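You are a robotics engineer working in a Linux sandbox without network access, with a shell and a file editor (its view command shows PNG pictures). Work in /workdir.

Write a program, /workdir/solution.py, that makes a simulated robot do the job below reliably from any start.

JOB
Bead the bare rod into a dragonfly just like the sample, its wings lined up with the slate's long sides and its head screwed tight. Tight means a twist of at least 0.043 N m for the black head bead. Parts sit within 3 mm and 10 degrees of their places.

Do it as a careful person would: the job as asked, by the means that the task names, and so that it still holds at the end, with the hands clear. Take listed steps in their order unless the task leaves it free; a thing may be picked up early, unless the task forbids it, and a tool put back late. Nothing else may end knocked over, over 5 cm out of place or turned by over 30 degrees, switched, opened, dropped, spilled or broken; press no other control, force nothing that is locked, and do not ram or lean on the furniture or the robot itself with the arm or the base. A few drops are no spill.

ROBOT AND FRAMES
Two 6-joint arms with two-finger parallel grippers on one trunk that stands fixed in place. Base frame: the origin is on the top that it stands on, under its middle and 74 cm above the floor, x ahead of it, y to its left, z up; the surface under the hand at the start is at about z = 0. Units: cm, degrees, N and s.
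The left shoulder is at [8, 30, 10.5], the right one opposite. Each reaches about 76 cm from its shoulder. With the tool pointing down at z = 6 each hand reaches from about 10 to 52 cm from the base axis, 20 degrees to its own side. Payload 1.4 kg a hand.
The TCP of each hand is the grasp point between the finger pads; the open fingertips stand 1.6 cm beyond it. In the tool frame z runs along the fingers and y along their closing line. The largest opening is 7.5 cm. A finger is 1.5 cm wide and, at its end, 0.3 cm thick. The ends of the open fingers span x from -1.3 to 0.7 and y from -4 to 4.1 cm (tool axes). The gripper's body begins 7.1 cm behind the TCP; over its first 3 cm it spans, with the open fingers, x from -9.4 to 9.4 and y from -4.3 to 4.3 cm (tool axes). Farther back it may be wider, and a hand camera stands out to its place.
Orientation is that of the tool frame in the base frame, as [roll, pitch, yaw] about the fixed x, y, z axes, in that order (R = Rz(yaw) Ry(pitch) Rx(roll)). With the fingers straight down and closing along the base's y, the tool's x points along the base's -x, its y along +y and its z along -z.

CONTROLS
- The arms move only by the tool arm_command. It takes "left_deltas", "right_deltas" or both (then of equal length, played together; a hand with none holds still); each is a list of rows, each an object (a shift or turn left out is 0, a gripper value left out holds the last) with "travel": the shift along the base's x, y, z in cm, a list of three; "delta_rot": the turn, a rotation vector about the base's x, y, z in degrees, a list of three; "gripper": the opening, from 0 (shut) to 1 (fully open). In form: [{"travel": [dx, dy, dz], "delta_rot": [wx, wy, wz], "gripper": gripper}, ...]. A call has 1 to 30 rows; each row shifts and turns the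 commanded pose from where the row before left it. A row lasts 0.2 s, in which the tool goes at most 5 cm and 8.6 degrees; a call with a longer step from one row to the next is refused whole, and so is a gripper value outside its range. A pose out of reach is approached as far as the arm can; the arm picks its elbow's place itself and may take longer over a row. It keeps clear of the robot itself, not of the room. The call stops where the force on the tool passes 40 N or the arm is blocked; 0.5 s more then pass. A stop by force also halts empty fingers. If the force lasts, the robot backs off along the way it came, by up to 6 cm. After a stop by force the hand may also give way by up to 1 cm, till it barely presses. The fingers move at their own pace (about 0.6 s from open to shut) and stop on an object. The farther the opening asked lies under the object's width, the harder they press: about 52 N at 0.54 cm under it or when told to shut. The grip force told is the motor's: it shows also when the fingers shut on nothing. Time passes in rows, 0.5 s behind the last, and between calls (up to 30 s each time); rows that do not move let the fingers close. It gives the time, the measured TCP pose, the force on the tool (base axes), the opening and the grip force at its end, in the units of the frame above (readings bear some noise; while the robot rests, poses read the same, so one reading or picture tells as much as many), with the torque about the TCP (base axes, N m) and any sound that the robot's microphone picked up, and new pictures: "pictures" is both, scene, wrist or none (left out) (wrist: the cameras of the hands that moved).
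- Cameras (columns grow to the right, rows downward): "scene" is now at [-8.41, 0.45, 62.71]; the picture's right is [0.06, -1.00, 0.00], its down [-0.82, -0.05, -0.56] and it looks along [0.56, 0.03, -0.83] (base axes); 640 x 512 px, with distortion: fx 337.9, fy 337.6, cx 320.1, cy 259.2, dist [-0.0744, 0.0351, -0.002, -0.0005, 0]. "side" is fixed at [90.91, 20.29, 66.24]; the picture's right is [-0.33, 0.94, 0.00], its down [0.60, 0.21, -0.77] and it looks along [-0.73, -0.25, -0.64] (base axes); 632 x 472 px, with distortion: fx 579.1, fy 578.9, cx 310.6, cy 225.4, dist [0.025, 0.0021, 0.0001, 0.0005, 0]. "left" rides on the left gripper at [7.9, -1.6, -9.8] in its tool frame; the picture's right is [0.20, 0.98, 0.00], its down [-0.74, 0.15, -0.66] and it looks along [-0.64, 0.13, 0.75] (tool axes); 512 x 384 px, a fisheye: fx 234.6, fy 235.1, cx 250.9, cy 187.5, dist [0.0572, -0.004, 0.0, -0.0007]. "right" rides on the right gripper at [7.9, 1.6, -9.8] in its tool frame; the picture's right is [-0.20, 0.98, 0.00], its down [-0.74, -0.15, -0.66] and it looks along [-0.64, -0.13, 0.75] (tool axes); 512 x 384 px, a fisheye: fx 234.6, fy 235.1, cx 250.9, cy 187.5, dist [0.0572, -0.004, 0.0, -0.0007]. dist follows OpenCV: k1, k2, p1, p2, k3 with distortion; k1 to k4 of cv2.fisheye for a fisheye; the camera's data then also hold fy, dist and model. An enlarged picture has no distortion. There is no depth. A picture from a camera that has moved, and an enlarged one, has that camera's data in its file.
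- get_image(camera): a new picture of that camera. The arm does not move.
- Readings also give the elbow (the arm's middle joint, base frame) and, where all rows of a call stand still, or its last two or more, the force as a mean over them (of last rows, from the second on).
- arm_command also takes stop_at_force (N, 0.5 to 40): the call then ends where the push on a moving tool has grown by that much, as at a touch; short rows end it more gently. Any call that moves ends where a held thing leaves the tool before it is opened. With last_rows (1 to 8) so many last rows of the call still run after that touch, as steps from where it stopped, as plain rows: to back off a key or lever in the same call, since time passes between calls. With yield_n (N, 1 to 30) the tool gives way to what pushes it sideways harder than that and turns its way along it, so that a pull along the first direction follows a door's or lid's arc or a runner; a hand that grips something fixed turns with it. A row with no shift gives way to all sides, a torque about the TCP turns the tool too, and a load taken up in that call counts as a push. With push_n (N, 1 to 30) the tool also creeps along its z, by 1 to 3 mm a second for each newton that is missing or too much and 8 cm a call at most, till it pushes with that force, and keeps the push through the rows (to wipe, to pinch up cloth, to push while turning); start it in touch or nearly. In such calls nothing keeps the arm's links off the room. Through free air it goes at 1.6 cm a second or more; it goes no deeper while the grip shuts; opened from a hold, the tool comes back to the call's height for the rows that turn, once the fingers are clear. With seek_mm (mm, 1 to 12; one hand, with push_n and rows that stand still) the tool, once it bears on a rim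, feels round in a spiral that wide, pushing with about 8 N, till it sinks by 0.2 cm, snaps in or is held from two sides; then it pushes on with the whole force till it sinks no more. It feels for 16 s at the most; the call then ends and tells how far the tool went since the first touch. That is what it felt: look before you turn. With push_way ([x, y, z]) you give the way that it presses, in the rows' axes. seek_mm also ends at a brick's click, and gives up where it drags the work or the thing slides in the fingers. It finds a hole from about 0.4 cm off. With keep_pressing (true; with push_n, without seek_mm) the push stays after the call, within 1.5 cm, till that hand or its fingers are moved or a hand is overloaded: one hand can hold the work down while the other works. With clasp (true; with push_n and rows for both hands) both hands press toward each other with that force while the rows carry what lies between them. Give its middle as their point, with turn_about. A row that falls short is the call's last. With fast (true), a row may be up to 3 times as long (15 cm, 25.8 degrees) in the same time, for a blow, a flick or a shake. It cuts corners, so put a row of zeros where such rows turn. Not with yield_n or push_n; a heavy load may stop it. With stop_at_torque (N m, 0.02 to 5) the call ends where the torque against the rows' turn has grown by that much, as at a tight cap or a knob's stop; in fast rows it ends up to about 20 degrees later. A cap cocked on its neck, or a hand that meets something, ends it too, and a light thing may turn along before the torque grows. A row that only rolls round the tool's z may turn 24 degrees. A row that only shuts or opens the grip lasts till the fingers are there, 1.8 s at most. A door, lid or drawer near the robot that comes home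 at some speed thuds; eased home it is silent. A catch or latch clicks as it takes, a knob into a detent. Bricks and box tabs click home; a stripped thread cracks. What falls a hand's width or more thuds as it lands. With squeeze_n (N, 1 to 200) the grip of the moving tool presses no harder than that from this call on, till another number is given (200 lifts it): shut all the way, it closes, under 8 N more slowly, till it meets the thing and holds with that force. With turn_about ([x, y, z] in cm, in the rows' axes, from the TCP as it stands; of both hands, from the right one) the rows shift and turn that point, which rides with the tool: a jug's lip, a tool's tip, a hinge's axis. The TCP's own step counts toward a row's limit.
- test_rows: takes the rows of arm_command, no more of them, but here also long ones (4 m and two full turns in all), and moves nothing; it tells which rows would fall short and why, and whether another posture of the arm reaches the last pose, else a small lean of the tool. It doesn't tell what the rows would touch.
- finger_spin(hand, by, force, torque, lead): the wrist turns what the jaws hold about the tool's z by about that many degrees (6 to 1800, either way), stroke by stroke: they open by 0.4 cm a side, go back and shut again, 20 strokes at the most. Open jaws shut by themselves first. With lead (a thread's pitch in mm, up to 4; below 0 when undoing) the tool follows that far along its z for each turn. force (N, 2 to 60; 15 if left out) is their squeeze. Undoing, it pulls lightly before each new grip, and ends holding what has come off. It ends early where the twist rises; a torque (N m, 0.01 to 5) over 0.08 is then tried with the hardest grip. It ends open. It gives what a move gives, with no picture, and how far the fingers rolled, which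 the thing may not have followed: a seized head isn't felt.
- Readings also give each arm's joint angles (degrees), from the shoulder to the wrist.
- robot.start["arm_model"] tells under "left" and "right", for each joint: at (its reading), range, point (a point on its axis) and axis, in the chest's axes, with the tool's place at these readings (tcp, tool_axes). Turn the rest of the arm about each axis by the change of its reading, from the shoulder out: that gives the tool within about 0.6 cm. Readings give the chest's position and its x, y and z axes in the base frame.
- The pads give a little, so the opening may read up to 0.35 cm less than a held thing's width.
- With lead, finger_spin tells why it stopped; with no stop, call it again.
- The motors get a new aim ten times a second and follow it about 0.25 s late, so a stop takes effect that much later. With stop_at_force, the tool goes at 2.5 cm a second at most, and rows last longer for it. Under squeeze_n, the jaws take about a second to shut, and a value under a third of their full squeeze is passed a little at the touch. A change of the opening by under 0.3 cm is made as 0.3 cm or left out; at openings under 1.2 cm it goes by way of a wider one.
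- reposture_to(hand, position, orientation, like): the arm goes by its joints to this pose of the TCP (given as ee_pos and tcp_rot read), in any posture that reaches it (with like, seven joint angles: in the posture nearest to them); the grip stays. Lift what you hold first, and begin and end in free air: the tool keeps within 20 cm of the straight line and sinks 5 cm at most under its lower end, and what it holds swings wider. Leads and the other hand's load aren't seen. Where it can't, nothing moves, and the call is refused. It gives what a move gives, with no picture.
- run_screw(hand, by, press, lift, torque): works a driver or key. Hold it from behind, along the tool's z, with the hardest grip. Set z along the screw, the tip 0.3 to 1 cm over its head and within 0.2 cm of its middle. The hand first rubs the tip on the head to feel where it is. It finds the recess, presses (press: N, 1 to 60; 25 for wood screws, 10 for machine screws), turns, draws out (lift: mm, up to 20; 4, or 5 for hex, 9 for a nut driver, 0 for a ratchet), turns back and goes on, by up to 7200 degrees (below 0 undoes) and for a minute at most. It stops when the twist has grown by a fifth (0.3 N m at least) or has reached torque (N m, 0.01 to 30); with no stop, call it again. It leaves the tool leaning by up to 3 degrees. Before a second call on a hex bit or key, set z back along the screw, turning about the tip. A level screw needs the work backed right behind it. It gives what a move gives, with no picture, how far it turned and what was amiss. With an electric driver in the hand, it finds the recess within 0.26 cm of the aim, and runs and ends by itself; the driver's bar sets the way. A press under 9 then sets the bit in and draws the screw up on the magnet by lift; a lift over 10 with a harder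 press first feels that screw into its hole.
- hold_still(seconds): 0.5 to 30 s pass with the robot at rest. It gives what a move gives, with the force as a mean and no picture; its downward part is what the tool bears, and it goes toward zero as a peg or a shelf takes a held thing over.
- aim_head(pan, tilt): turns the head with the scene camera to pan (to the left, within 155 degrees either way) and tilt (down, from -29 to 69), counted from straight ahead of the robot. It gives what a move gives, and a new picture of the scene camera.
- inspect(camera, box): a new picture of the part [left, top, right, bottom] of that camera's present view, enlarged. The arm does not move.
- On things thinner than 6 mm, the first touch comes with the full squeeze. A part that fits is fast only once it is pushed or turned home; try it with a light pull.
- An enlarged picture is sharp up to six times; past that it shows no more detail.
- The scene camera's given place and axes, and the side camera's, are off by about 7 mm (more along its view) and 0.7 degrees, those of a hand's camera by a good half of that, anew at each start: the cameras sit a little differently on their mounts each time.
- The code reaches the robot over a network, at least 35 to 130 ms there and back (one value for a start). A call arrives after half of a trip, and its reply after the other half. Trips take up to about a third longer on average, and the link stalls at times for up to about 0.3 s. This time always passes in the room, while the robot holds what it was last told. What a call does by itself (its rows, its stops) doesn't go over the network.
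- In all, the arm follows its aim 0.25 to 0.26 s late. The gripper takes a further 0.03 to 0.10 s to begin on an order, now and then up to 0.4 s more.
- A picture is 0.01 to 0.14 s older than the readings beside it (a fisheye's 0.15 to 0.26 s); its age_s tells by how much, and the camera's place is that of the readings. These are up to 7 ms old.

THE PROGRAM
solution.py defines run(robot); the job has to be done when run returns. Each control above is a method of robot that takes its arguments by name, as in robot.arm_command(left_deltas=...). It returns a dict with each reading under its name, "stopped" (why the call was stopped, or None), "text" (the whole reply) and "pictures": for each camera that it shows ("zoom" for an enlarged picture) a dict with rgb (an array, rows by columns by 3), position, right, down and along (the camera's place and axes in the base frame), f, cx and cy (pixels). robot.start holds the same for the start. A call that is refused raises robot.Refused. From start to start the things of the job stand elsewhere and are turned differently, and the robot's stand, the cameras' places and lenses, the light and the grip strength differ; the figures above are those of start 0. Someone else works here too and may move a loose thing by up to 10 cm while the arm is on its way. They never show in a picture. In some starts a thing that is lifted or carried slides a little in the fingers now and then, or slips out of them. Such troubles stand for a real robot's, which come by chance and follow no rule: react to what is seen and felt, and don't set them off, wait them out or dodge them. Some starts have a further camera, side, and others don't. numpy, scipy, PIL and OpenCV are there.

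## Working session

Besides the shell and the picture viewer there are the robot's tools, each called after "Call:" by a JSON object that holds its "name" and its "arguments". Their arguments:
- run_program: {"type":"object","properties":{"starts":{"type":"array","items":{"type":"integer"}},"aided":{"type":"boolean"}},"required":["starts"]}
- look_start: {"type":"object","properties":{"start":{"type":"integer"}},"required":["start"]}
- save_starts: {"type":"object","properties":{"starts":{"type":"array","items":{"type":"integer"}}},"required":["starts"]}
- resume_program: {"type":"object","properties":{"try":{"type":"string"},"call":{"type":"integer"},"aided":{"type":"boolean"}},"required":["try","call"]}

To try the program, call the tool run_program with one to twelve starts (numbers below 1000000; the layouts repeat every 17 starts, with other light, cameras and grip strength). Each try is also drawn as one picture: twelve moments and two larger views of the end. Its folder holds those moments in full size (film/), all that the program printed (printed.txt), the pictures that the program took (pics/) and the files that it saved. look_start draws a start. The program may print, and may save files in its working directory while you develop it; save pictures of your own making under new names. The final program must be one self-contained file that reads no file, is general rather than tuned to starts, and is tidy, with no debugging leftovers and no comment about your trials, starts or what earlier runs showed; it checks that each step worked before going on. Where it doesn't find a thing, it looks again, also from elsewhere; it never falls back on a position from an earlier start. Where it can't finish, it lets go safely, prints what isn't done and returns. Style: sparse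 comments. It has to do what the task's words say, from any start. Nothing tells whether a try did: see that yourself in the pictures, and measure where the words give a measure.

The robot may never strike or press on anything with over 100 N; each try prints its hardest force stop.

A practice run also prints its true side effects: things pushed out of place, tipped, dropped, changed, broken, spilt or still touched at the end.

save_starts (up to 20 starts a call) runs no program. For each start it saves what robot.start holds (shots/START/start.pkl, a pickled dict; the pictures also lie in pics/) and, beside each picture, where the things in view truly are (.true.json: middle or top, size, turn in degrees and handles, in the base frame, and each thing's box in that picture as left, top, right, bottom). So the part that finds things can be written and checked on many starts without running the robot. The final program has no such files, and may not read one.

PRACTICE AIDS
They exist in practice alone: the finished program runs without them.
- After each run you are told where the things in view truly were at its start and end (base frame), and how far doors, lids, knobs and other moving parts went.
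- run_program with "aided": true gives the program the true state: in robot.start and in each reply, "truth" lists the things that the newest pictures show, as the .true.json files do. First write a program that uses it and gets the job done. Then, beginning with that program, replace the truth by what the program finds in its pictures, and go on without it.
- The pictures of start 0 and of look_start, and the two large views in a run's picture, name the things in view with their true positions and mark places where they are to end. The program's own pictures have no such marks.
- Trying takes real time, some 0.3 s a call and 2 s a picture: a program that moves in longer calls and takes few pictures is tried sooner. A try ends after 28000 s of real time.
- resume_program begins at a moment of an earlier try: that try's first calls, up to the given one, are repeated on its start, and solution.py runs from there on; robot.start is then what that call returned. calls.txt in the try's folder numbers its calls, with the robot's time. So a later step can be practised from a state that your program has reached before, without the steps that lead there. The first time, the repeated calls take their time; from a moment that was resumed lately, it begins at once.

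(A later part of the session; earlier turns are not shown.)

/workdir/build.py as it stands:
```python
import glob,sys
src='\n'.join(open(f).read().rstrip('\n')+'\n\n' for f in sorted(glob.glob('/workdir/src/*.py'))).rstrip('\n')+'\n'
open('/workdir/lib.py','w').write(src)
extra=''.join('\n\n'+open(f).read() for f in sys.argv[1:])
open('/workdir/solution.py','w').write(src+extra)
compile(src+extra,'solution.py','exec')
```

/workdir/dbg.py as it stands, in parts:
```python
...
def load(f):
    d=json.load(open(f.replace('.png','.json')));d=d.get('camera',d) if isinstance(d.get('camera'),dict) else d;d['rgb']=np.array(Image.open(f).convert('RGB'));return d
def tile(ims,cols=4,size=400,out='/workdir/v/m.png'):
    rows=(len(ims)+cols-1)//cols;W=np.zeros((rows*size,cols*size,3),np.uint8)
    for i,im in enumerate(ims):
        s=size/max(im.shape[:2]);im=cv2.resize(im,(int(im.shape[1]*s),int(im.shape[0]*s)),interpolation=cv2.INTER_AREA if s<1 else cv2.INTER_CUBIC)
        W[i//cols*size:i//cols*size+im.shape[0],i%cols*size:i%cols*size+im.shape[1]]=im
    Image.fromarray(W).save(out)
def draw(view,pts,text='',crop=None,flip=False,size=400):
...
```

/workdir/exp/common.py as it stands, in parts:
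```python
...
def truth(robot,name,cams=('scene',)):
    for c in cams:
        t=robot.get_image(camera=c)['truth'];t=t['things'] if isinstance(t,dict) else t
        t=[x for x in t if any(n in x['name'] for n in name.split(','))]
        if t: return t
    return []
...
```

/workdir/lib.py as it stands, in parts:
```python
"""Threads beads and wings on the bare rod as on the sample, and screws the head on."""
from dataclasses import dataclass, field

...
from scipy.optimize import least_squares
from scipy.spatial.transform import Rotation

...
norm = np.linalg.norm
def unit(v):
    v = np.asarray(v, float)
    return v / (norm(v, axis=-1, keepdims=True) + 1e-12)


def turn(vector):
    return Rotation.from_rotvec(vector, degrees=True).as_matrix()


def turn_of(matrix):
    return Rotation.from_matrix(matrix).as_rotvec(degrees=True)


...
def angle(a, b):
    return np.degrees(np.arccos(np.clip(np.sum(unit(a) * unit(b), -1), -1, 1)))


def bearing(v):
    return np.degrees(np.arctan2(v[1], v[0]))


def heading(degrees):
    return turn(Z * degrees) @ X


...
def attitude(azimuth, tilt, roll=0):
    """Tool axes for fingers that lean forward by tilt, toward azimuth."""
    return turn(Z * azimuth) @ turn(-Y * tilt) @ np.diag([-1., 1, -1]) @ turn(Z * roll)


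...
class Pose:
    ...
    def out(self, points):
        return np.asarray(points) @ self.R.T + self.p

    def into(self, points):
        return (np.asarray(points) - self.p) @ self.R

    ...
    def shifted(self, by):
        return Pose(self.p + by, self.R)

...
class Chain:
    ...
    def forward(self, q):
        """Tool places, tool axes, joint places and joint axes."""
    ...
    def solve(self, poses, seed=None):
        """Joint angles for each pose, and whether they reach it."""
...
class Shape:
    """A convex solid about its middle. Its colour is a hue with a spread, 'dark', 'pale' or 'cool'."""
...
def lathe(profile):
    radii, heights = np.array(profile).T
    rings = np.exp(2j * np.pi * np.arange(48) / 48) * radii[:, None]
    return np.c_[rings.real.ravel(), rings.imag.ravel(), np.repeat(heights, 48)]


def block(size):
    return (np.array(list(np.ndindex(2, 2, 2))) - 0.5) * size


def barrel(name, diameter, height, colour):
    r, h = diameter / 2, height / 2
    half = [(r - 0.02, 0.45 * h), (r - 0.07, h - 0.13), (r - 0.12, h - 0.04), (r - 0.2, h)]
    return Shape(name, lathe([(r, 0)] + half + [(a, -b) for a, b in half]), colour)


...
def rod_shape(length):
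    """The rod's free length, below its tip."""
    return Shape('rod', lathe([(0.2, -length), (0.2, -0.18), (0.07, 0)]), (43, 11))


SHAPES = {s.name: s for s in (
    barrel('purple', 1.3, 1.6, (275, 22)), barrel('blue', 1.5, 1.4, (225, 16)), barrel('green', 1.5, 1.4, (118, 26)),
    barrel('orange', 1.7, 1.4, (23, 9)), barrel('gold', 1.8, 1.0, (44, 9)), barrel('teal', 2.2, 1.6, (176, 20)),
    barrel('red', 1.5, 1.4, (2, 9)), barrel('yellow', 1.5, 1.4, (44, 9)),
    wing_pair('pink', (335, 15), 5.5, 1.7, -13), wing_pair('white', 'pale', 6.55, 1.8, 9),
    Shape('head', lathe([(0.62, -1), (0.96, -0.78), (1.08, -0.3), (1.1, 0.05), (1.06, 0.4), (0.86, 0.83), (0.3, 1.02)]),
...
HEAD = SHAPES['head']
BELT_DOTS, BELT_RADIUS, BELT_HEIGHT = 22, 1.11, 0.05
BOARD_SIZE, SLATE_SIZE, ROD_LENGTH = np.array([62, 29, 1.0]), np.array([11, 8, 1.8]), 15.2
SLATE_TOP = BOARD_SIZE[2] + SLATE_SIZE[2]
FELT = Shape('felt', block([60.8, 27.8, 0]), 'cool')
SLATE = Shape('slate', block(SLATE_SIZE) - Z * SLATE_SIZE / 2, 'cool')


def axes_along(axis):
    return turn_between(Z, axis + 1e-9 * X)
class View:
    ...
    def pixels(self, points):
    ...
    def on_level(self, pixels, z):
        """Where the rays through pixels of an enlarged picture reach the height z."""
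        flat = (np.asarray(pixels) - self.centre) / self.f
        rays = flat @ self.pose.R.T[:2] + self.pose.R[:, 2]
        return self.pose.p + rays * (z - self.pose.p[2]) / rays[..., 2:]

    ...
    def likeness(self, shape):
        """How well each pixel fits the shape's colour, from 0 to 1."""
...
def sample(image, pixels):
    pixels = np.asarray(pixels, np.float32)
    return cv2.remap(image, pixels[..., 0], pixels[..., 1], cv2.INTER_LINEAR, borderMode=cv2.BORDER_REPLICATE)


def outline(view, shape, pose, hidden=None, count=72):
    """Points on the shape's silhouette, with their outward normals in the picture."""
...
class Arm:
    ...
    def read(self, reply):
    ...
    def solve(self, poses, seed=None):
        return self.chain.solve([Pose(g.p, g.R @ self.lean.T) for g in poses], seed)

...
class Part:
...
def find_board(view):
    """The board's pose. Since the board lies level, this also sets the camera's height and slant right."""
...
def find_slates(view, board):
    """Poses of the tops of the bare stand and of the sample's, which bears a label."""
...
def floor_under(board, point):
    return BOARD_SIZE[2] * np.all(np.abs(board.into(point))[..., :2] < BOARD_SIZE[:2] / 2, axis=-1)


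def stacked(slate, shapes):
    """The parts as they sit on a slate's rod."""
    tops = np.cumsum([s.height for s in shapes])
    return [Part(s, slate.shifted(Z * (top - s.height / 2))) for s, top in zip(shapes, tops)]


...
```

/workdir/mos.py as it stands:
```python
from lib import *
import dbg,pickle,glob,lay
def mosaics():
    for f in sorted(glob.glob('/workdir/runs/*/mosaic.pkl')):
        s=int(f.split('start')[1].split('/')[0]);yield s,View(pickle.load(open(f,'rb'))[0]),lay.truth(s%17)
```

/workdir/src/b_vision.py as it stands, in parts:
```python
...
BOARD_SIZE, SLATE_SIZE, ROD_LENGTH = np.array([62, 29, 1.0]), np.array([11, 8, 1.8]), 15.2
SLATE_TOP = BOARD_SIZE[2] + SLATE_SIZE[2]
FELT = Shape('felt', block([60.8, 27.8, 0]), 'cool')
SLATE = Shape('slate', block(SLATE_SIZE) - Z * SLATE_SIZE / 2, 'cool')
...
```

```bash
cd /workdir && cat > src/e_room.py <<'E'
# ---------------------------------------------------------------- keeping clear of things

FINGER_BALLS = np.array([(x, 0, z, r) for z, r in ((1.45, 0.16), (0.95, 0.24), (0.3, 0.35), (-0.7, 0.52), (-2.1, 0.78), (-4, 1.1))
                         for x in np.linspace(0.7 - r, 1.18 * z - 2.4 + 1.5 * r, 3)])
HAND_BALLS = np.array([(x, y, -7.5, 2.2) for x in (-1.3, -4.4, -7.5) for y in (-2.2, 0, 2.2)]
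                      + [(-4.4, 0, z, 3.2) for z in (-11.5, -14.5, -17.5, -20.5)]
                      + [(-8, 0, -16.6, 2.6), (1, 0, -12.5, 1), (3.5, 0, -12, 1), (6, 0, -11.5, 1)])
LINK_RADIUS = 4.0
FIXTURES = [Part(Shape('table', block([300, 300, 20]), None), Pose(-10 * Z, np.eye(3))),
            Part(Shape('trunk', lathe([(6, 0), (6, 75)]), None), Pose(0 * Z, np.eye(3))),
            *(Part(Shape('wall', block([300, 20, 200]), None), Pose(side * 58 * Y, np.eye(3))) for side in (1, -1))]


def finger_balls(opening):
    return np.vstack([FINGER_BALLS + np.outer(side * (opening / 2 + FINGER_BALLS[:, 3]), [0, 1, 0, 0]) for side in (1, -1)])


def body(arm, q, opening, load=None):
    """Middles and radii of balls that cover the arm in each posture; those of the fingers come first."""
    balls = [finger_balls(opening), HAND_BALLS, [(8.9, 1.8 * -np.sign(arm.chain.base[1]), -11, 1.7)]]
    if load:
        spots = [0 * Z] + [blade.points.mean(0) * k for blade in load.shape.blades for k in (0.5, 1, 1.55)]
        balls.append(np.c_[load.pose.out(spots), np.full(len(spots), 1.1)])
    balls = np.vstack(balls)
    p, R, joints, _ = arm.chain.forward(q)
    links = np.concatenate([np.linspace(joints[:, i], joints[:, i + 1], 7, axis=1)[:, 1:] for i in (1, 2)], 1)
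    middles = np.concatenate([p[:, None] + balls[:, :3] @ R.transpose(0, 2, 1), links], 1)
    return middles, np.r_[balls[:, 3], np.full(links.shape[1], LINK_RADIUS)]


def distance_to(parts, points, cap=9.0):
    """From each point to the nearest of the parts."""
    flat = np.reshape(points, (-1, 3))
    nearest = np.full(len(flat), cap)
    for part in parts:
        for solid in (part.shape, *part.shape.blades):
            low, high = solid.points.min(0), solid.points.max(0)
            rounding = solid.radius if solid is part.shape and len(solid.points) > 8 else 0
            corners = part.pose.out(block(high - low) + (high + low) / 2)
            near = np.flatnonzero(flat[:, 2] < corners[:, 2].max() + cap)
            near = near[np.abs(flat[near, 1] - corners[:, 1].mean()) < np.ptp(corners[:, 1]) / 2 + cap]
            x, y, z = (np.abs(part.pose.into(flat[near]) - (high + low) / 2) - (high - low) / 2).T
            aside = outside(x + rounding, y + rounding) - rounding
            nearest[near] = np.minimum(nearest[near], outside(aside, z))
    return nearest.reshape(np.shape(points)[:-1])


def outside(a, b):
    return np.hypot(np.maximum(a, 0), np.maximum(b, 0)) + np.minimum(np.maximum(a, b), 0)


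def clearance(arm, q, opening, parts, load=None, other=None):
    """The room around the arm in each posture; other is a second arm with its posture."""
    middles, radii = body(arm, q, opening, load)
    room = (distance_to(parts, middles) - radii).min(1)
    if other:
        theirs, their_radii = body(*other, other[0].width)
        gaps = cdist(middles.reshape(-1, 3), theirs[0]) - their_radii
        room = np.minimum(room, (gaps.min(1).reshape(len(room), -1) - radii).min(1))
    return room


def find_path(arm, goal, room_at, margin, rng):
    """Postures that lead to the goal with the margin kept, except close to both ends."""
    ends = np.array([arm.q, goal])
    end_room, vias = np.minimum(room_at(ends), margin) - 0.15, []
    for q in ends:
        pose = arm.chain.pose(q)
        back = unit((arm.chain.base - pose.p) * [1, 1, 0])
        vias += [pose.shifted(Z * up + back * out) for up in (0.5, 5, 10, 16, 23) for out in (0, 5, 12)]
    for share, reach, z, tilt in rng.uniform([-0.3, 22, 10, 30], [1.3, 58, 34, 70], (60, 4)):
        way = np.interp(share, [-0.3, 1.3], np.sort([bearing(arm.chain.pose(q).p - arm.chain.base) for q in ends]) + [-20, 20])
        vias.append(Pose(arm.chain.base * [1, 1, 0] + reach * heading(way) + Z * z, attitude(way, tilt)))
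    vias = arm.chain.solve(vias)[0]
    nodes = np.vstack([ends, vias[room_at(vias) > min(margin, end_room.min() + 0.5)]])
    places = arm.chain.forward(nodes)[0]
    lengths = cdist(places, places) + 0.2 * cdist(nodes, nodes) + 3
    checked = set()
    for _ in range(250):
        _, came_from = dijkstra(lengths, indices=1, return_predecessors=True)
        if came_from[0] < 0:
            break
        path = [0]
        while path[-1] != 1:
            path.append(came_from[path[-1]])
        for a, b in sorted(set(zip(path, path[1:])) - checked):
            q = np.linspace(nodes[a], nodes[b], int(lengths[a, b] / 1.5))
            needed = np.minimum(margin, (end_room + 0.12 * cdist(arm.chain.forward(q)[0], places[:2])).min(1))
            if np.any(room_at(q) < needed):
                lengths[a, b] = lengths[b, a] = 0
                break
            checked.add((a, b))
        else:
            return nodes[path[1:]]
    return None
E
sed -i 's/^from dataclasses import dataclass, field/from dataclasses import dataclass/; s/^from scipy.spatial.transform import Rotation/from scipy.sparse.csgraph import dijkstra\nfrom scipy.spatial.distance import cdist\nfrom scipy.spatial.transform import Rotation/' src/a_geom.py
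python build.py
cat > fake.py <<'E'
from lib import *
import dbg,pickle,lay
ORDER=[SHAPES[n] for n in 'purple blue green blue green orange gold pink teal white gold head'.split()]
def nm(t): return next(n for n in list(SHAPES)+['board','stand','sample'] if n in t['name'])
class Rb: start=pickle.load(open('/workdir/shots/0/start.pkl','rb'))
def world(s):
    T=lay.truth(s);G={nm(t):t for t in T}
    P=lambda n,z:Pose(np.r_[G[n]['centre'][:2],z],turn(Z*G[n]['yaw']))
    b,st,sa=P('board',1),P('stand',2.8),P('sample',2.8)
    loose=[Part(SHAPES[nm(t)],Pose(np.array(t['centre']),turn(Z*t['yaw'])@turn(X*(t['tilt'] if nm(t)=='head' else t['tilt']%180)))) for t in T if nm(t) in SHAPES]
    return b,st,sa,loose
E
cat > t8.py <<'E'
from fake import *
import time
arms=[Arm(Rb,n) for n in('left','right')]
for s in (1,2,3,4,5,6,7,10,11,13,14,15,16):
    b,st,sa,loose=world(s)
    fixed=FIXTURES+[Part(Shape('b',block(BOARD_SIZE)-Z*.5,None),b),Part(SLATE,st),Part(SLATE,sa),Part(rod_shape(15),st.shifted(Z*15.2))]+stacked(sa,ORDER)
    for p in loose:
        if norm((p.pose.p-arms[1].chain.base)[:2])<64 or p.pose.p[0]<50 or p.shape.name=='yellow':continue
        line=f'{s} {p.shape.name} {p.pose.p}'
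        for a in arms:
            rad=bearing(p.pose.p-a.chain.base);fl=floor_under(b,p.pose.p);w=2*p.shape.radius+.8
            C=[(az,t,r) for az in(-40,-30,-20,-10,0,10,20,30,40) for t in range(35,80,3) for r in range(-70,71,10)];Gs=[]
            for az,t,r in C:
                R=attitude(rad+az,t,r);fb=finger_balls(w);g=Pose(p.pose.p-R@[.3,0,1.25],R)
                low=(g.out(fb[:,:3])[:,2]-fb[:,3]).min();Gs.append(g.shifted(Z*max(0,fl+.1-low)))
            q,ok=a.solve(Gs);i=np.flatnonzero(ok)
            if not len(i):continue
            m,r=body(a,q[i],w);d=(distance_to(fixed+[x for x in loose if x is not p],m)-r);cf,cb=d[:,:36].min(1),d[:,36:].min(1)
            inc=np.array([abs(90-angle(Gs[k].R[:,1],Z)) for k in i])
            for need in(0.2,.8):
                good=(cf>0)&(cb>need)
                if good.any():k=np.argmin(np.where(good,inc-cb,999));line+=f' | {a.name[0]} {C[i[k]]} inc{inc[k]:.0f} c{cb[k]:.1f}'
        print(line)
E
time python t8.py
```

```text
1 blue [58.8  8.8  1.7] | l (40, 38, 0) inc0 c1.5 | l (40, 38, 0) inc0 c1.5 | r (10, 44, 0) inc0 c1.8 | r (10, 44, 0) inc0 c1.8
1 gold [64.8  5.1  1.5] | l (10, 41, 0) inc0 c2.5 | l (10, 41, 0) inc0 c2.5 | r (0, 50, 10) inc8 c0.7 | r (-10, 50, 20) inc15 c1.4
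2 gold [71.3  4.5  0.5] | l (30, 56, -40) inc32 c0.8 | l (30, 56, -40) inc32 c0.8 | r (-10, 59, 60) inc48 c1.4 | r (-10, 59, 60) inc48 c1.4
3 gold [65.4  3.2  1.5] | l (0, 44, 0) inc0 c1.7 | l (0, 44, 0) inc0 c1.7 | r (-10, 50, 10) inc8 c0.7 | r (-10, 50, 20) inc15 c1.4
4 purple [61.8  5.   1.8] | l (0, 35, 0) inc0 c2.5 | l (0, 35, 0) inc0 c2.5 | r (0, 44, 0) inc0 c1.1 | r (0, 44, 0) inc0 c1.1
4 green [63.1  0.1  1.7] | l (-10, 41, 0) inc0 c2.1 | l (-10, 41, 0) inc0 c2.1 | r (30, 47, 0) inc0 c2.1 | r (30, 47, 0) inc0 c2.1
5 green [65.5 -6.   1.7] | l (10, 53, -20) inc16 c0.6 | l (20, 53, -30) inc24 c1.4 | r (0, 44, 0) inc0 c1.8 | r (0, 44, 0) inc0 c1.8
6 head [74.9  2.5  1. ]
7 head [66.6  7.6  2. ] | l (20, 44, 0) inc0 c1.0 | l (20, 44, 0) inc0 c1.0 | r (0, 59, 30) inc25 c0.2 | r (-10, 56, 40) inc32 c1.0
10 green [67.6  8.   1.7] | l (10, 44, 0) inc0 c0.9 | l (10, 44, 0) inc0 c0.9 | r (0, 59, 40) inc33 c1.2 | r (0, 59, 40) inc33 c1.2
11 purple [62.1  8.   1.8] | l (30, 35, 0) inc0 c2.4 | l (30, 35, 0) inc0 c2.4 | r (20, 50, -20) inc15 c0.4 | r (20, 47, -30) inc21 c1.5
13 purple [59.6  8.2  1.8] | l (40, 41, 0) inc0 c1.7 | l (40, 41, 0) inc0 c1.7 | r (10, 44, 0) inc0 c1.9 | r (10, 44, 0) inc0 c1.9
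13 green [62.1  2.7  1.7] | l (10, 38, 0) inc0 c3.3 | l (10, 38, 0) inc0 c3.3 | r (0, 44, 0) inc0 c1.8 | r (0, 44, 0) inc0 c1.8
14 green [67.8  4.1  1.7] | l (0, 47, 0) inc0 c1.0 | l (0, 47, 0) inc0 c1.0 | r (-20, 56, 30) inc24 c0.8 | r (-20, 56, 30) inc24 c0.8
14 gold [64.4  8.8  1.5] | l (20, 38, 0) inc0 c2.5 | l (20, 38, 0) inc0 c2.5 | r (0, 53, 30) inc24 c1.6 | r (0, 53, 30) inc24 c1.6
15 gold [66.3  4.6  1.5] | l (0, 44, 0) inc0 c1.6 | l (0, 44, 0) inc0 c1.6 | r (0, 53, 20) inc16 c0.7 | r (-20, 53, 30) inc24 c1.6
16 gold [69.1 -1.7  1.5] | l (20, 56, -30) inc24 c0.9 | l (20, 56, -30) inc24 c0.9 | r (10, 53, -10) inc8 c0.3 | r (-10, 50, 30) inc23 c2.2
real	0m14.139s
user	0m14.144s
sys	0m0.355s
```

```bash
cd /workdir && cat >> src/d_survey.py <<'E'


def find_pegs(view, board, parts):
    """The empty pins and posts that stand on the felt."""
    step, half = 0.1, FELT.points.max(0) - 1
    grid = board.out(np.dstack(np.meshgrid(np.arange(-half[0], half[0], step), np.arange(-half[1], half[1], step), 0.3)))
    plan = sample(view.likeness(FELT), view.pixels(grid))
    _, _, boxes, middles = cv2.connectedComponentsWithStats(np.uint8(plan < np.median(plan) - 0.2))
    pegs = []
    for box, middle in zip(boxes[1:], middles[1:].astype(int)):
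        shape, spot = PIN if box[2:4].min() * step < 0.8 else POST, grid[middle[1], middle[0]]
        spot = view.on_level(view.pixels(spot), BOARD_SIZE[2] + shape.height / 2)
        if box[4] > 3 and box[2:4].max() * step < 3.5 and all(norm((p.pose.p - spot)[:2]) > 0.9 for p in parts):
            pegs.append(Part(shape, Pose(spot, np.eye(3))))
    return pegs


def read_stack(view, slate):
    """The parts on a slate's rod from the foot up to the head, or None where they aren't clear."""
    facing = bearing(view.pose.p - slate.p)
    ring = np.array([heading(facing + a) for a in np.linspace(-55, 55, 11)])
    best, complete = {0: (0, 1, [])}, []
    for notch in range(round(ROD_LENGTH / 0.2)):
        for shape in SHAPES.values() if notch in best else ():
            heights = 0.2 * notch + shape.height * np.linspace(0.15, 0.7, 5)
            colour = sample(view.likeness(shape), view.pixels(slate.p + shape.radius * ring + heights[:, None, None] * Z))
            fit = np.clip(colour / 0.45, 0, 1).mean()
            total, worst, stack = best[notch]
            entry = (total + (fit - 0.5) * shape.height - 0.05, min(worst, fit), stack + [shape])
            top = notch + round(shape.height / 0.2)
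            if shape is HEAD and 0.2 * notch > ROD_LENGTH - 1.1:
                complete.append(entry)
            elif shape is not HEAD and entry[0] > best.get(top, (-99,))[0]:
                best[top] = entry
    _, worst, stack = max(complete, key=lambda entry: entry[0])
    return stack if worst > 0.25 else None
E
python - <<'E'
s=open('/workdir/src/b_vision.py').read()
s=s.replace("""Z * SLATE_SIZE / 2, 'cool')
""","""Z * SLATE_SIZE / 2, 'cool')
BOARD = Shape('board', block(BOARD_SIZE) - Z * BOARD_SIZE / 2, None)
PIN, POST = barrel('pin', 0.4, 0.6, None), barrel('post', 1.5, 1.8, None)
""")
open('/workdir/src/b_vision.py','w').write(s)
E
python build.py; cat > t9.py <<'E'
import lib,inspect
src=inspect.getsource(lib.read_stack).replace("return stack if worst > 0.25 else None","return [(round(e[0],2),round(e[1],2),''.join(s.name[:2] for s in e[2])) for e in sorted(complete,key=lambda e:-e[0])[:2]]")
exec(src,lib.__dict__)
from mos import *
def nm(t): return next(n for n in list(SHAPES)+['board','stand','sample'] if n in t['name'])
M=list(mosaics())
for size in([60.8,27.8],[60.4,27.4],[60.4,27.6],[60.6,27.4],[60.2,27.4]):
    FELT.points=block(size+[0]);E=[]
    for s,v,T in M:
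        p0=v.pose;b=find_board(v);G={nm(t):t for t in T};E.append([v.pose.p[2]-p0.p[2],*turn_of(v.pose.R@p0.R.T)[:2],*(b.p-G['board']['centre'])[:2]]);v.pose=p0
    print(size,np.mean(E,0),np.std(E,0))
FELT.points=block([60.4,27.4,0])
for s,v,T in M:
    b=find_board(v);st,sa=find_slates(v,b)
    P=find_pegs(v,b,[]);print(s,[(float(a),float(c),d) for a,c,d in read_stack(v,sa)],sum(p.shape is PIN for p in P),sum(p.shape is POST for p in P))
E
python t9.py
```

```text
[60.8, 27.8] [0.78 0.36 0.28 0.13 0.48] [1.31 0.33 0.64 0.89 0.52]
[60.4, 27.4] [0.06 0.17 0.1  0.01 0.11] [0.95 0.22 0.4  0.71 0.55]
[60.4, 27.6] [ 0.6   0.26  0.42 -0.21  0.27] [0.91 0.27 0.39 0.76 0.52]
[60.6, 27.4] [-0.02  0.11 -0.03  0.19  0.05] [0.89 0.23 0.4  0.64 0.53]
[60.2, 27.4] [ 0.05  0.19  0.16 -0.06  0.15] [0.93 0.26 0.4  0.68 0.51]
19 [(4.66, 0.5699999928474426, 'publgrblgrorgopitewhyehe'), (4.26, 0.17000000178813934, 'publgrblgrorwhpitewhgohe')] 13 6
21 [(4.67, 0.6200000047683716, 'publgrblgroryepitewhgohe'), (4.27, 0.20999999344348907, 'publgrblgrorwhpitewhgohe')] 12 7
22 [(3.58, 0.0, 'gogoblgrblgrorgopitewhgohe'), (2.73, 0.0, 'whgoblgrblgrorgowhwhwhgohe')] 12 8
23 [(5.8, 0.6499999761581421, 'publgrblgrorgopitewhyehe'), (5.54, 0.6499999761581421, 'publgrblgrorgopitewhgohe')] 12 5
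24 [(5.52, 0.5899999737739563, 'publgrblgrorgopitewhyehe'), (5.05, 0.5899999737739563, 'publgrblgrorgopitewhgohe')] 10 7
26 [(5.63, 0.6299999952316284, 'publgrblgrorgopitewhyehe'), (5.05, 0.6299999952316284, 'publgrblgrorgopitewhgohe')] 9 7
27 [(5.14, 0.6000000238418579, 'publgrblgrorgopitewhyehe'), (4.77, 0.6000000238418579, 'publgrblgrorgopitewhgohe')] 10 7
28 [(2.57, 0.0, 'gogoblgrblgrorgopitewhgohe'), (2.3, 0.0, 'whgoblgrblgrorgopiwhwhgohe')] 10 6
30 [(5.7, 0.6800000071525574, 'publgrblgrorgopitewhyehe'), (5.59, 0.6800000071525574, 'publgrblgrorgopitewhgohe')] 11 9
31 [(5.25, 0.6100000143051147, 'publgrblgrorgopitewhyehe'), (4.78, 0.6100000143051147, 'publgrblgrorgopitewhgohe')] 10 8
32 [(3.4, 0.0, 'gogoblgrblgrorgopitewhgohe'), (2.85, 0.0, 'whgoblgrblgrorgopiwhwhgohe')] 9 7
33 [(4.79, 0.6100000143051147, 'publgrblgroryepitewhgohe'), (4.64, 0.07999999821186066, 'publteblgrorgopitewhgohe')] 11 8
```

```bash
cd /workdir && python - <<'E'
s=open('src/b_vision.py').read()
s=s.replace("block([60.8, 27.8, 0])","block([60.4, 27.4, 0])")
s=s.replace("""BOARD_SIZE, SLATE_SIZE, ROD_LENGTH = np.array([62, 29, 1.0]), np.array([11, 8, 1.8]), 15.2
""","""BOARD_SIZE, SLATE_SIZE = np.array([62, 29, 1.0]), np.array([11, 8, 1.8])
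ROD_LENGTH, THREAD_LENGTH = 15.2, 0.6
""")
open('src/b_vision.py','w').write(s)
s=open('src/d_survey.py').read()
s=s[:s.index('def read_stack')]+'''def read_stack(view, slate):
    """The parts on a slate's rod from the foot up to the head, or None where they aren't clear."""
    ring = np.array([heading(bearing(view.pose.p - slate.p) + a) for a in np.linspace(-55, 55, 11)])
    notches, readings = round((ROD_LENGTH - THREAD_LENGTH) / 0.2), []
    for shift in np.arange(-0.9, 1, 0.15):
        best = {0: []}
        for notch in range(notches):
            for shape in [s for s in SHAPES.values() if s is not HEAD and notch in best]:
                heights = shift + 0.2 * notch + shape.height * np.linspace(0.15, 0.7, 5)
                colour = sample(view.likeness(shape), view.pixels(slate.p + shape.radius * ring + heights[:, None, None] * Z))
                stack = best[notch] + [(shape, np.clip(colour / 0.45, 0, 1).mean())]
                top = notch + round(shape.height / 0.2)
                best[top] = max(stack, best.get(top, stack), key=stack_fit)
        readings.append(best[notches])
    stack = max(readings, key=stack_fit)
    return [shape for shape, _ in stack] + [HEAD] if min(fit for _, fit in stack) > 0.3 else None


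def stack_fit(stack):
    return sum(shape.height * fit - 0.05 for shape, fit in stack)
'''
open('src/d_survey.py','w').write(s)
E
python build.py; cat > t9.py <<'E'
import lib,inspect
src=inspect.getsource(lib.read_stack).replace("    return [shape for","    print(''.join(s.name[:2] for s,f in stack),np.array([f for s,f in stack]),readings.index(stack),np.array([stack_fit(r) for r in readings]).round(1))\n    return [shape for")
exec(src,lib.__dict__)
from mos import *
ims=[]
for s,v,T in mosaics():
    b=find_board(v);st,sa=find_slates(v,b)
    o=read_stack(v,sa)
    if s in(22,28,32): ims.append(dbg.draw(v,[v.pixels(outline(v,SLATE,sa)[0]),v.pixels(sa.p)],crop=1.3,size=450))
dbg.tile(ims,3,450)
E
python t9.py
```

```text
publgrblgrorgopitewhgo [0.97 0.95 0.93 0.97 0.91 0.77 0.71 0.84 0.66 1.   1.  ] 7 [11.7 11.5 11.  10.4  9.8  9.6 11.3 12.3 12.3 11.5 11.3 11.1 10.2]
publgrblgrorgopitewhgo [0.98 0.99 0.94 0.98 0.79 0.69 0.69 0.87 0.66 1.   1.  ] 7 [11.6 11.5 11.   9.9  9.3  9.4 10.7 12.1 12.1 11.5 11.  10.7  9.9]
publgrblgrorgowhtewhgo [0.96 0.98 0.92 0.97 0.89 0.86 0.74 0.57 0.76 1.   1.  ] 9 [11.3 11.7 11.5 11.  10.2  9.9  9.4 10.2 11.8 12.3 11.7 10.9 10.9]
publgrblgrorgopitewhgo [0.98 0.99 0.97 1.   0.93 0.74 0.7  0.91 0.71 1.   1.  ] 7 [12.  11.4 10.5  9.8  9.6 10.3 12.3 12.6 12.4 11.4 11.1 10.5 10.1]
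publgrblgrorgopitewhgo [0.99 0.99 0.95 0.99 0.94 0.77 0.67 0.94 0.73 1.   1.  ] 7 [12.  11.6 10.9 10.1  9.6  9.9 11.9 12.7 12.5 11.4 11.3 10.8 10.1]
publgrblgrorgopitewhgo [0.98 0.98 0.96 0.99 0.94 0.77 0.7  0.92 0.72 1.   1.  ] 7 [12.  11.6 10.9 10.2  9.7  9.8 11.9 12.7 12.5 11.4 11.4 11.  10.3]
publgrblgrorgopitewhgo [0.97 0.97 0.96 0.98 0.94 0.79 0.72 0.86 0.7  1.   1.  ] 7 [11.8 11.5 11.  10.4  9.8  9.8 11.7 12.6 12.5 11.5 11.3 11.  10.3]
publgrblgrorgopitewhgo [0.92 0.95 0.91 0.83 0.72 0.65 0.7  0.63 0.59 0.97 0.98] 9 [10.2 10.6 10.6 10.   9.2  8.8  8.8  9.6 10.9 11.2 10.9 10.  10. ]
publgrblgrorgopitewhgo [0.98 0.99 0.97 1.   0.93 0.75 0.74 0.88 0.7  1.   1.  ] 7 [12.  11.4 10.5 10.   9.7 10.6 12.4 12.6 12.2 11.4 11.2 10.4 10.1]
publgrblgrorgopitewhgo [0.97 0.98 0.94 0.98 0.92 0.78 0.68 0.9  0.69 1.   1.  ] 7 [11.8 11.4 10.8 10.2  9.8  9.8 11.7 12.5 12.4 11.3 11.2 10.8 10.1]
publgrblgrorgopitewhgo [0.99 1.   0.94 0.96 0.86 0.68 0.63 0.77 0.67 1.   0.94] 9 [11.  11.6 11.6 10.9  9.9  9.3  9.2 10.3 11.9 12.  11.6 10.8 10.5]
publgrblgrorgopitewhgo [0.99 1.   0.98 1.   0.97 0.79 0.66 0.83 0.76 1.   1.  ] 8 [11.9 12.  11.6 10.4  9.9  9.6 10.8 12.6 12.7 12.3 11.6 11.3 10.3]
```

View /workdir/v/m.png

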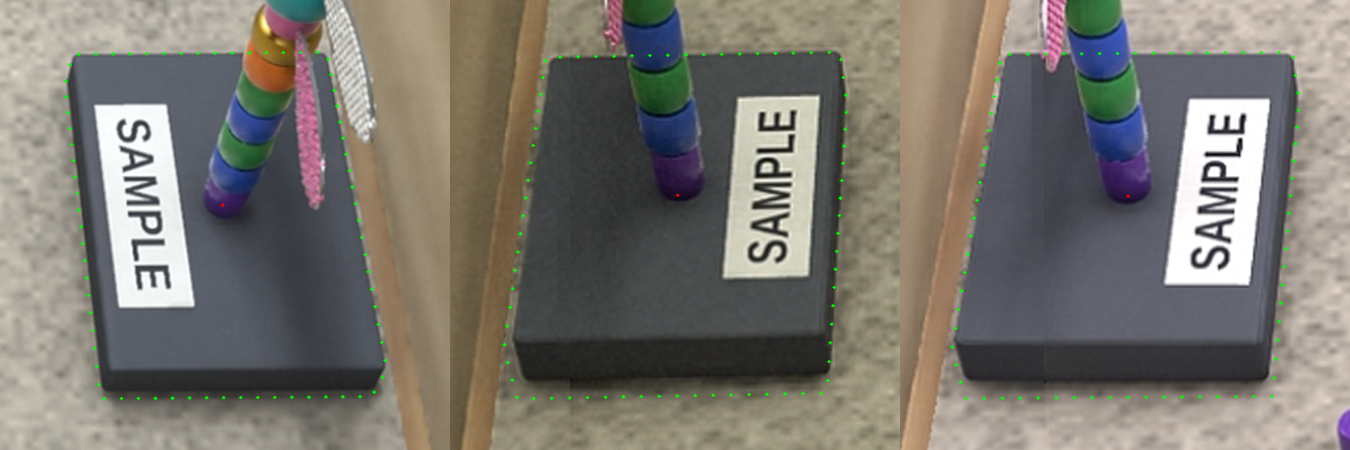

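```bash
cd /workdir && python - <<'E'
s=open('src/b_vision.py').read()
s=s.replace("np.array([11, 8, 1.8])","np.array([11, 8, 1.25])").replace("SLATE_TOP = BOARD_SIZE[2] + SLATE_SIZE[2]\n","").replace("ROD_LENGTH, THREAD_LENGTH = 15.2, 0.6","SLATE_TOP, ROD_LENGTH, THREAD_LENGTH = 2.8, 15.2, 0.6")
open('src/b_vision.py','w').write(s)
s=open('src/d_survey.py').read()
s=s.replace("np.clip(colour / 0.45, 0, 1).mean())]","np.minimum(colour / (0.95 if shape.colour == 'pale' else 0.4), 1).mean())]")
s=s.replace("np.arange(-0.9, 1, 0.15)","np.arange(-0.6, 0.7, 0.15)")
open('src/d_survey.py','w').write(s)
E
python build.py; python t9.py; python - <<'E'
import sys;sys.path.insert(0,'/workdir')
from mos import *
def nm(t): return next(n for n in list(SHAPES)+['board','stand','sample'] if n in t['name'])
for s,v,T in mosaics():
    b=find_board(v);st,sa=find_slates(v,b);G={nm(t):t for t in T};B=Pose(np.array(G['board']['centre']),turn(Z*G['board']['yaw']))
    print(s,(b.into(st.p)-B.into(G['stand']['centre']))[:2],(b.into(sa.p)-B.into(G['sample']['centre']))[:2],np.array([turn_of(b.R.T@x.R)[2] for x in(st,sa)]),G['stand']['yaw']-G['board']['yaw'])
E
```

```text
publgrblgrorgopitewhgo [0.99 0.98 0.95 0.97 0.9  0.72 0.7  0.85 0.67 0.94 1.  ] 6 [11.5 10.9 10.2  9.6  9.5 11.  12.3 12.2 11.4]
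publgrblgrorgopitewhgo [0.99 1.   0.97 0.98 0.79 0.68 0.71 0.89 0.67 1.   1.  ] 6 [11.2 10.8  9.5  9.   9.4 11.1 12.3 12.1 11.4]
publgrblgrorgopitewhgo [0.99 0.99 0.93 0.98 0.91 0.86 0.74 0.58 0.76 0.97 1.  ] 7 [11.6 11.2 10.3  9.9  9.5  9.8 11.6 12.4 12. ]
publgrblgrorgopitewhgo [0.99 1.   0.98 0.99 0.92 0.73 0.68 0.95 0.7  1.   1.  ] 6 [11.5 11.   9.8  9.4  9.7 11.6 12.6 12.4 11.6]
publgrblgrorgopitewhgo [1.   0.99 0.94 0.99 0.92 0.74 0.68 0.93 0.71 0.99 0.99] 6 [11.6 11.1 10.   9.3  9.6 11.1 12.6 12.4 11.6]
publgrblgrorgopitewhgo [0.99 0.99 0.97 0.99 0.93 0.74 0.7  0.92 0.71 0.99 1.  ] 6 [11.6 11.1  9.9  9.5  9.7 11.4 12.6 12.4 11.6]
publgrblgrorgopitewhgo [0.99 0.98 0.97 0.97 0.92 0.76 0.72 0.87 0.69 0.9  1.  ] 6 [11.6 11.  10.3  9.7  9.6 10.9 12.4 12.4 11.6]
publgrblgrorgopitewhgo [0.99 0.99 1.   0.97 0.81 0.7  0.76 0.74 0.64 0.82 1.  ] 7 [11.  10.7 10.   9.3  9.3 10.1 11.8 11.9 11.6]
publgrblgrorgopitewhgo [1.   1.   0.98 0.99 0.92 0.73 0.73 0.95 0.69 0.97 1.  ] 6 [11.7 10.9 10.1  9.7  9.8 11.7 12.7 12.4 11.5]
publgrblgrorgopitewhgo [0.99 1.   0.95 0.97 0.89 0.72 0.68 0.88 0.68 0.99 1.  ] 6 [11.6 10.9 10.   9.6  9.6 11.2 12.4 12.2 11.5]
publgrblgrorgopitewhgo [1.   1.   0.97 0.98 0.87 0.69 0.65 0.79 0.67 0.97 0.96] 7 [11.6 10.9 10.   9.3  9.2 10.5 12.1 12.2 11.7]
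publgrblgrorgopitewhgo [1.   1.   0.95 0.99 0.94 0.79 0.66 0.91 0.75 1.   0.99] 6 [11.7 11.3 10.   9.4  9.6 11.3 12.7 12.6 11.9]
19 [-0.15 -0.02] [-0.2  -0.01] [-0.04 -0.02] 0.0
21 [-0.12 -0.01] [-0.12 -0.04] [-0.03  0.03] 0.0
22 [-0.11  3.2 ] [-33.04 -16.86] [0.01 0.01] -360.0
23 [-0.14 -0.03] [-0.18 -0.02] [-0.01 -0.06] 0.0
24 [-0.17 -0.03] [-0.24  0.09] [0.02 0.04] 0.0
26 [-0.14 -0.02] [-0.19 -0.01] [ 0.05 -0.06] 0.0
27 [-0.13 -0.02] [-0.18 -0.02] [ 0.05 -0.1 ] 0.0
28 [ 0.37 -0.02] [ 0.   -0.02] [-0.03 -0.22] 0.0
30 [-0.59  0.  ] [-0.55  0.28] [ 0.03 -0.02] 0.0
31 [-0.15 -0.03] [-0.19 -0.02] [ 0.05 -0.03] 0.0
32 [ 0.42 -0.07] [ 0.16 -0.14] [-0.01 -0.01] 0.0
33 [-0.1  -0.02] [-0.14 -0.09] [0.03 0.01] 0.0
```

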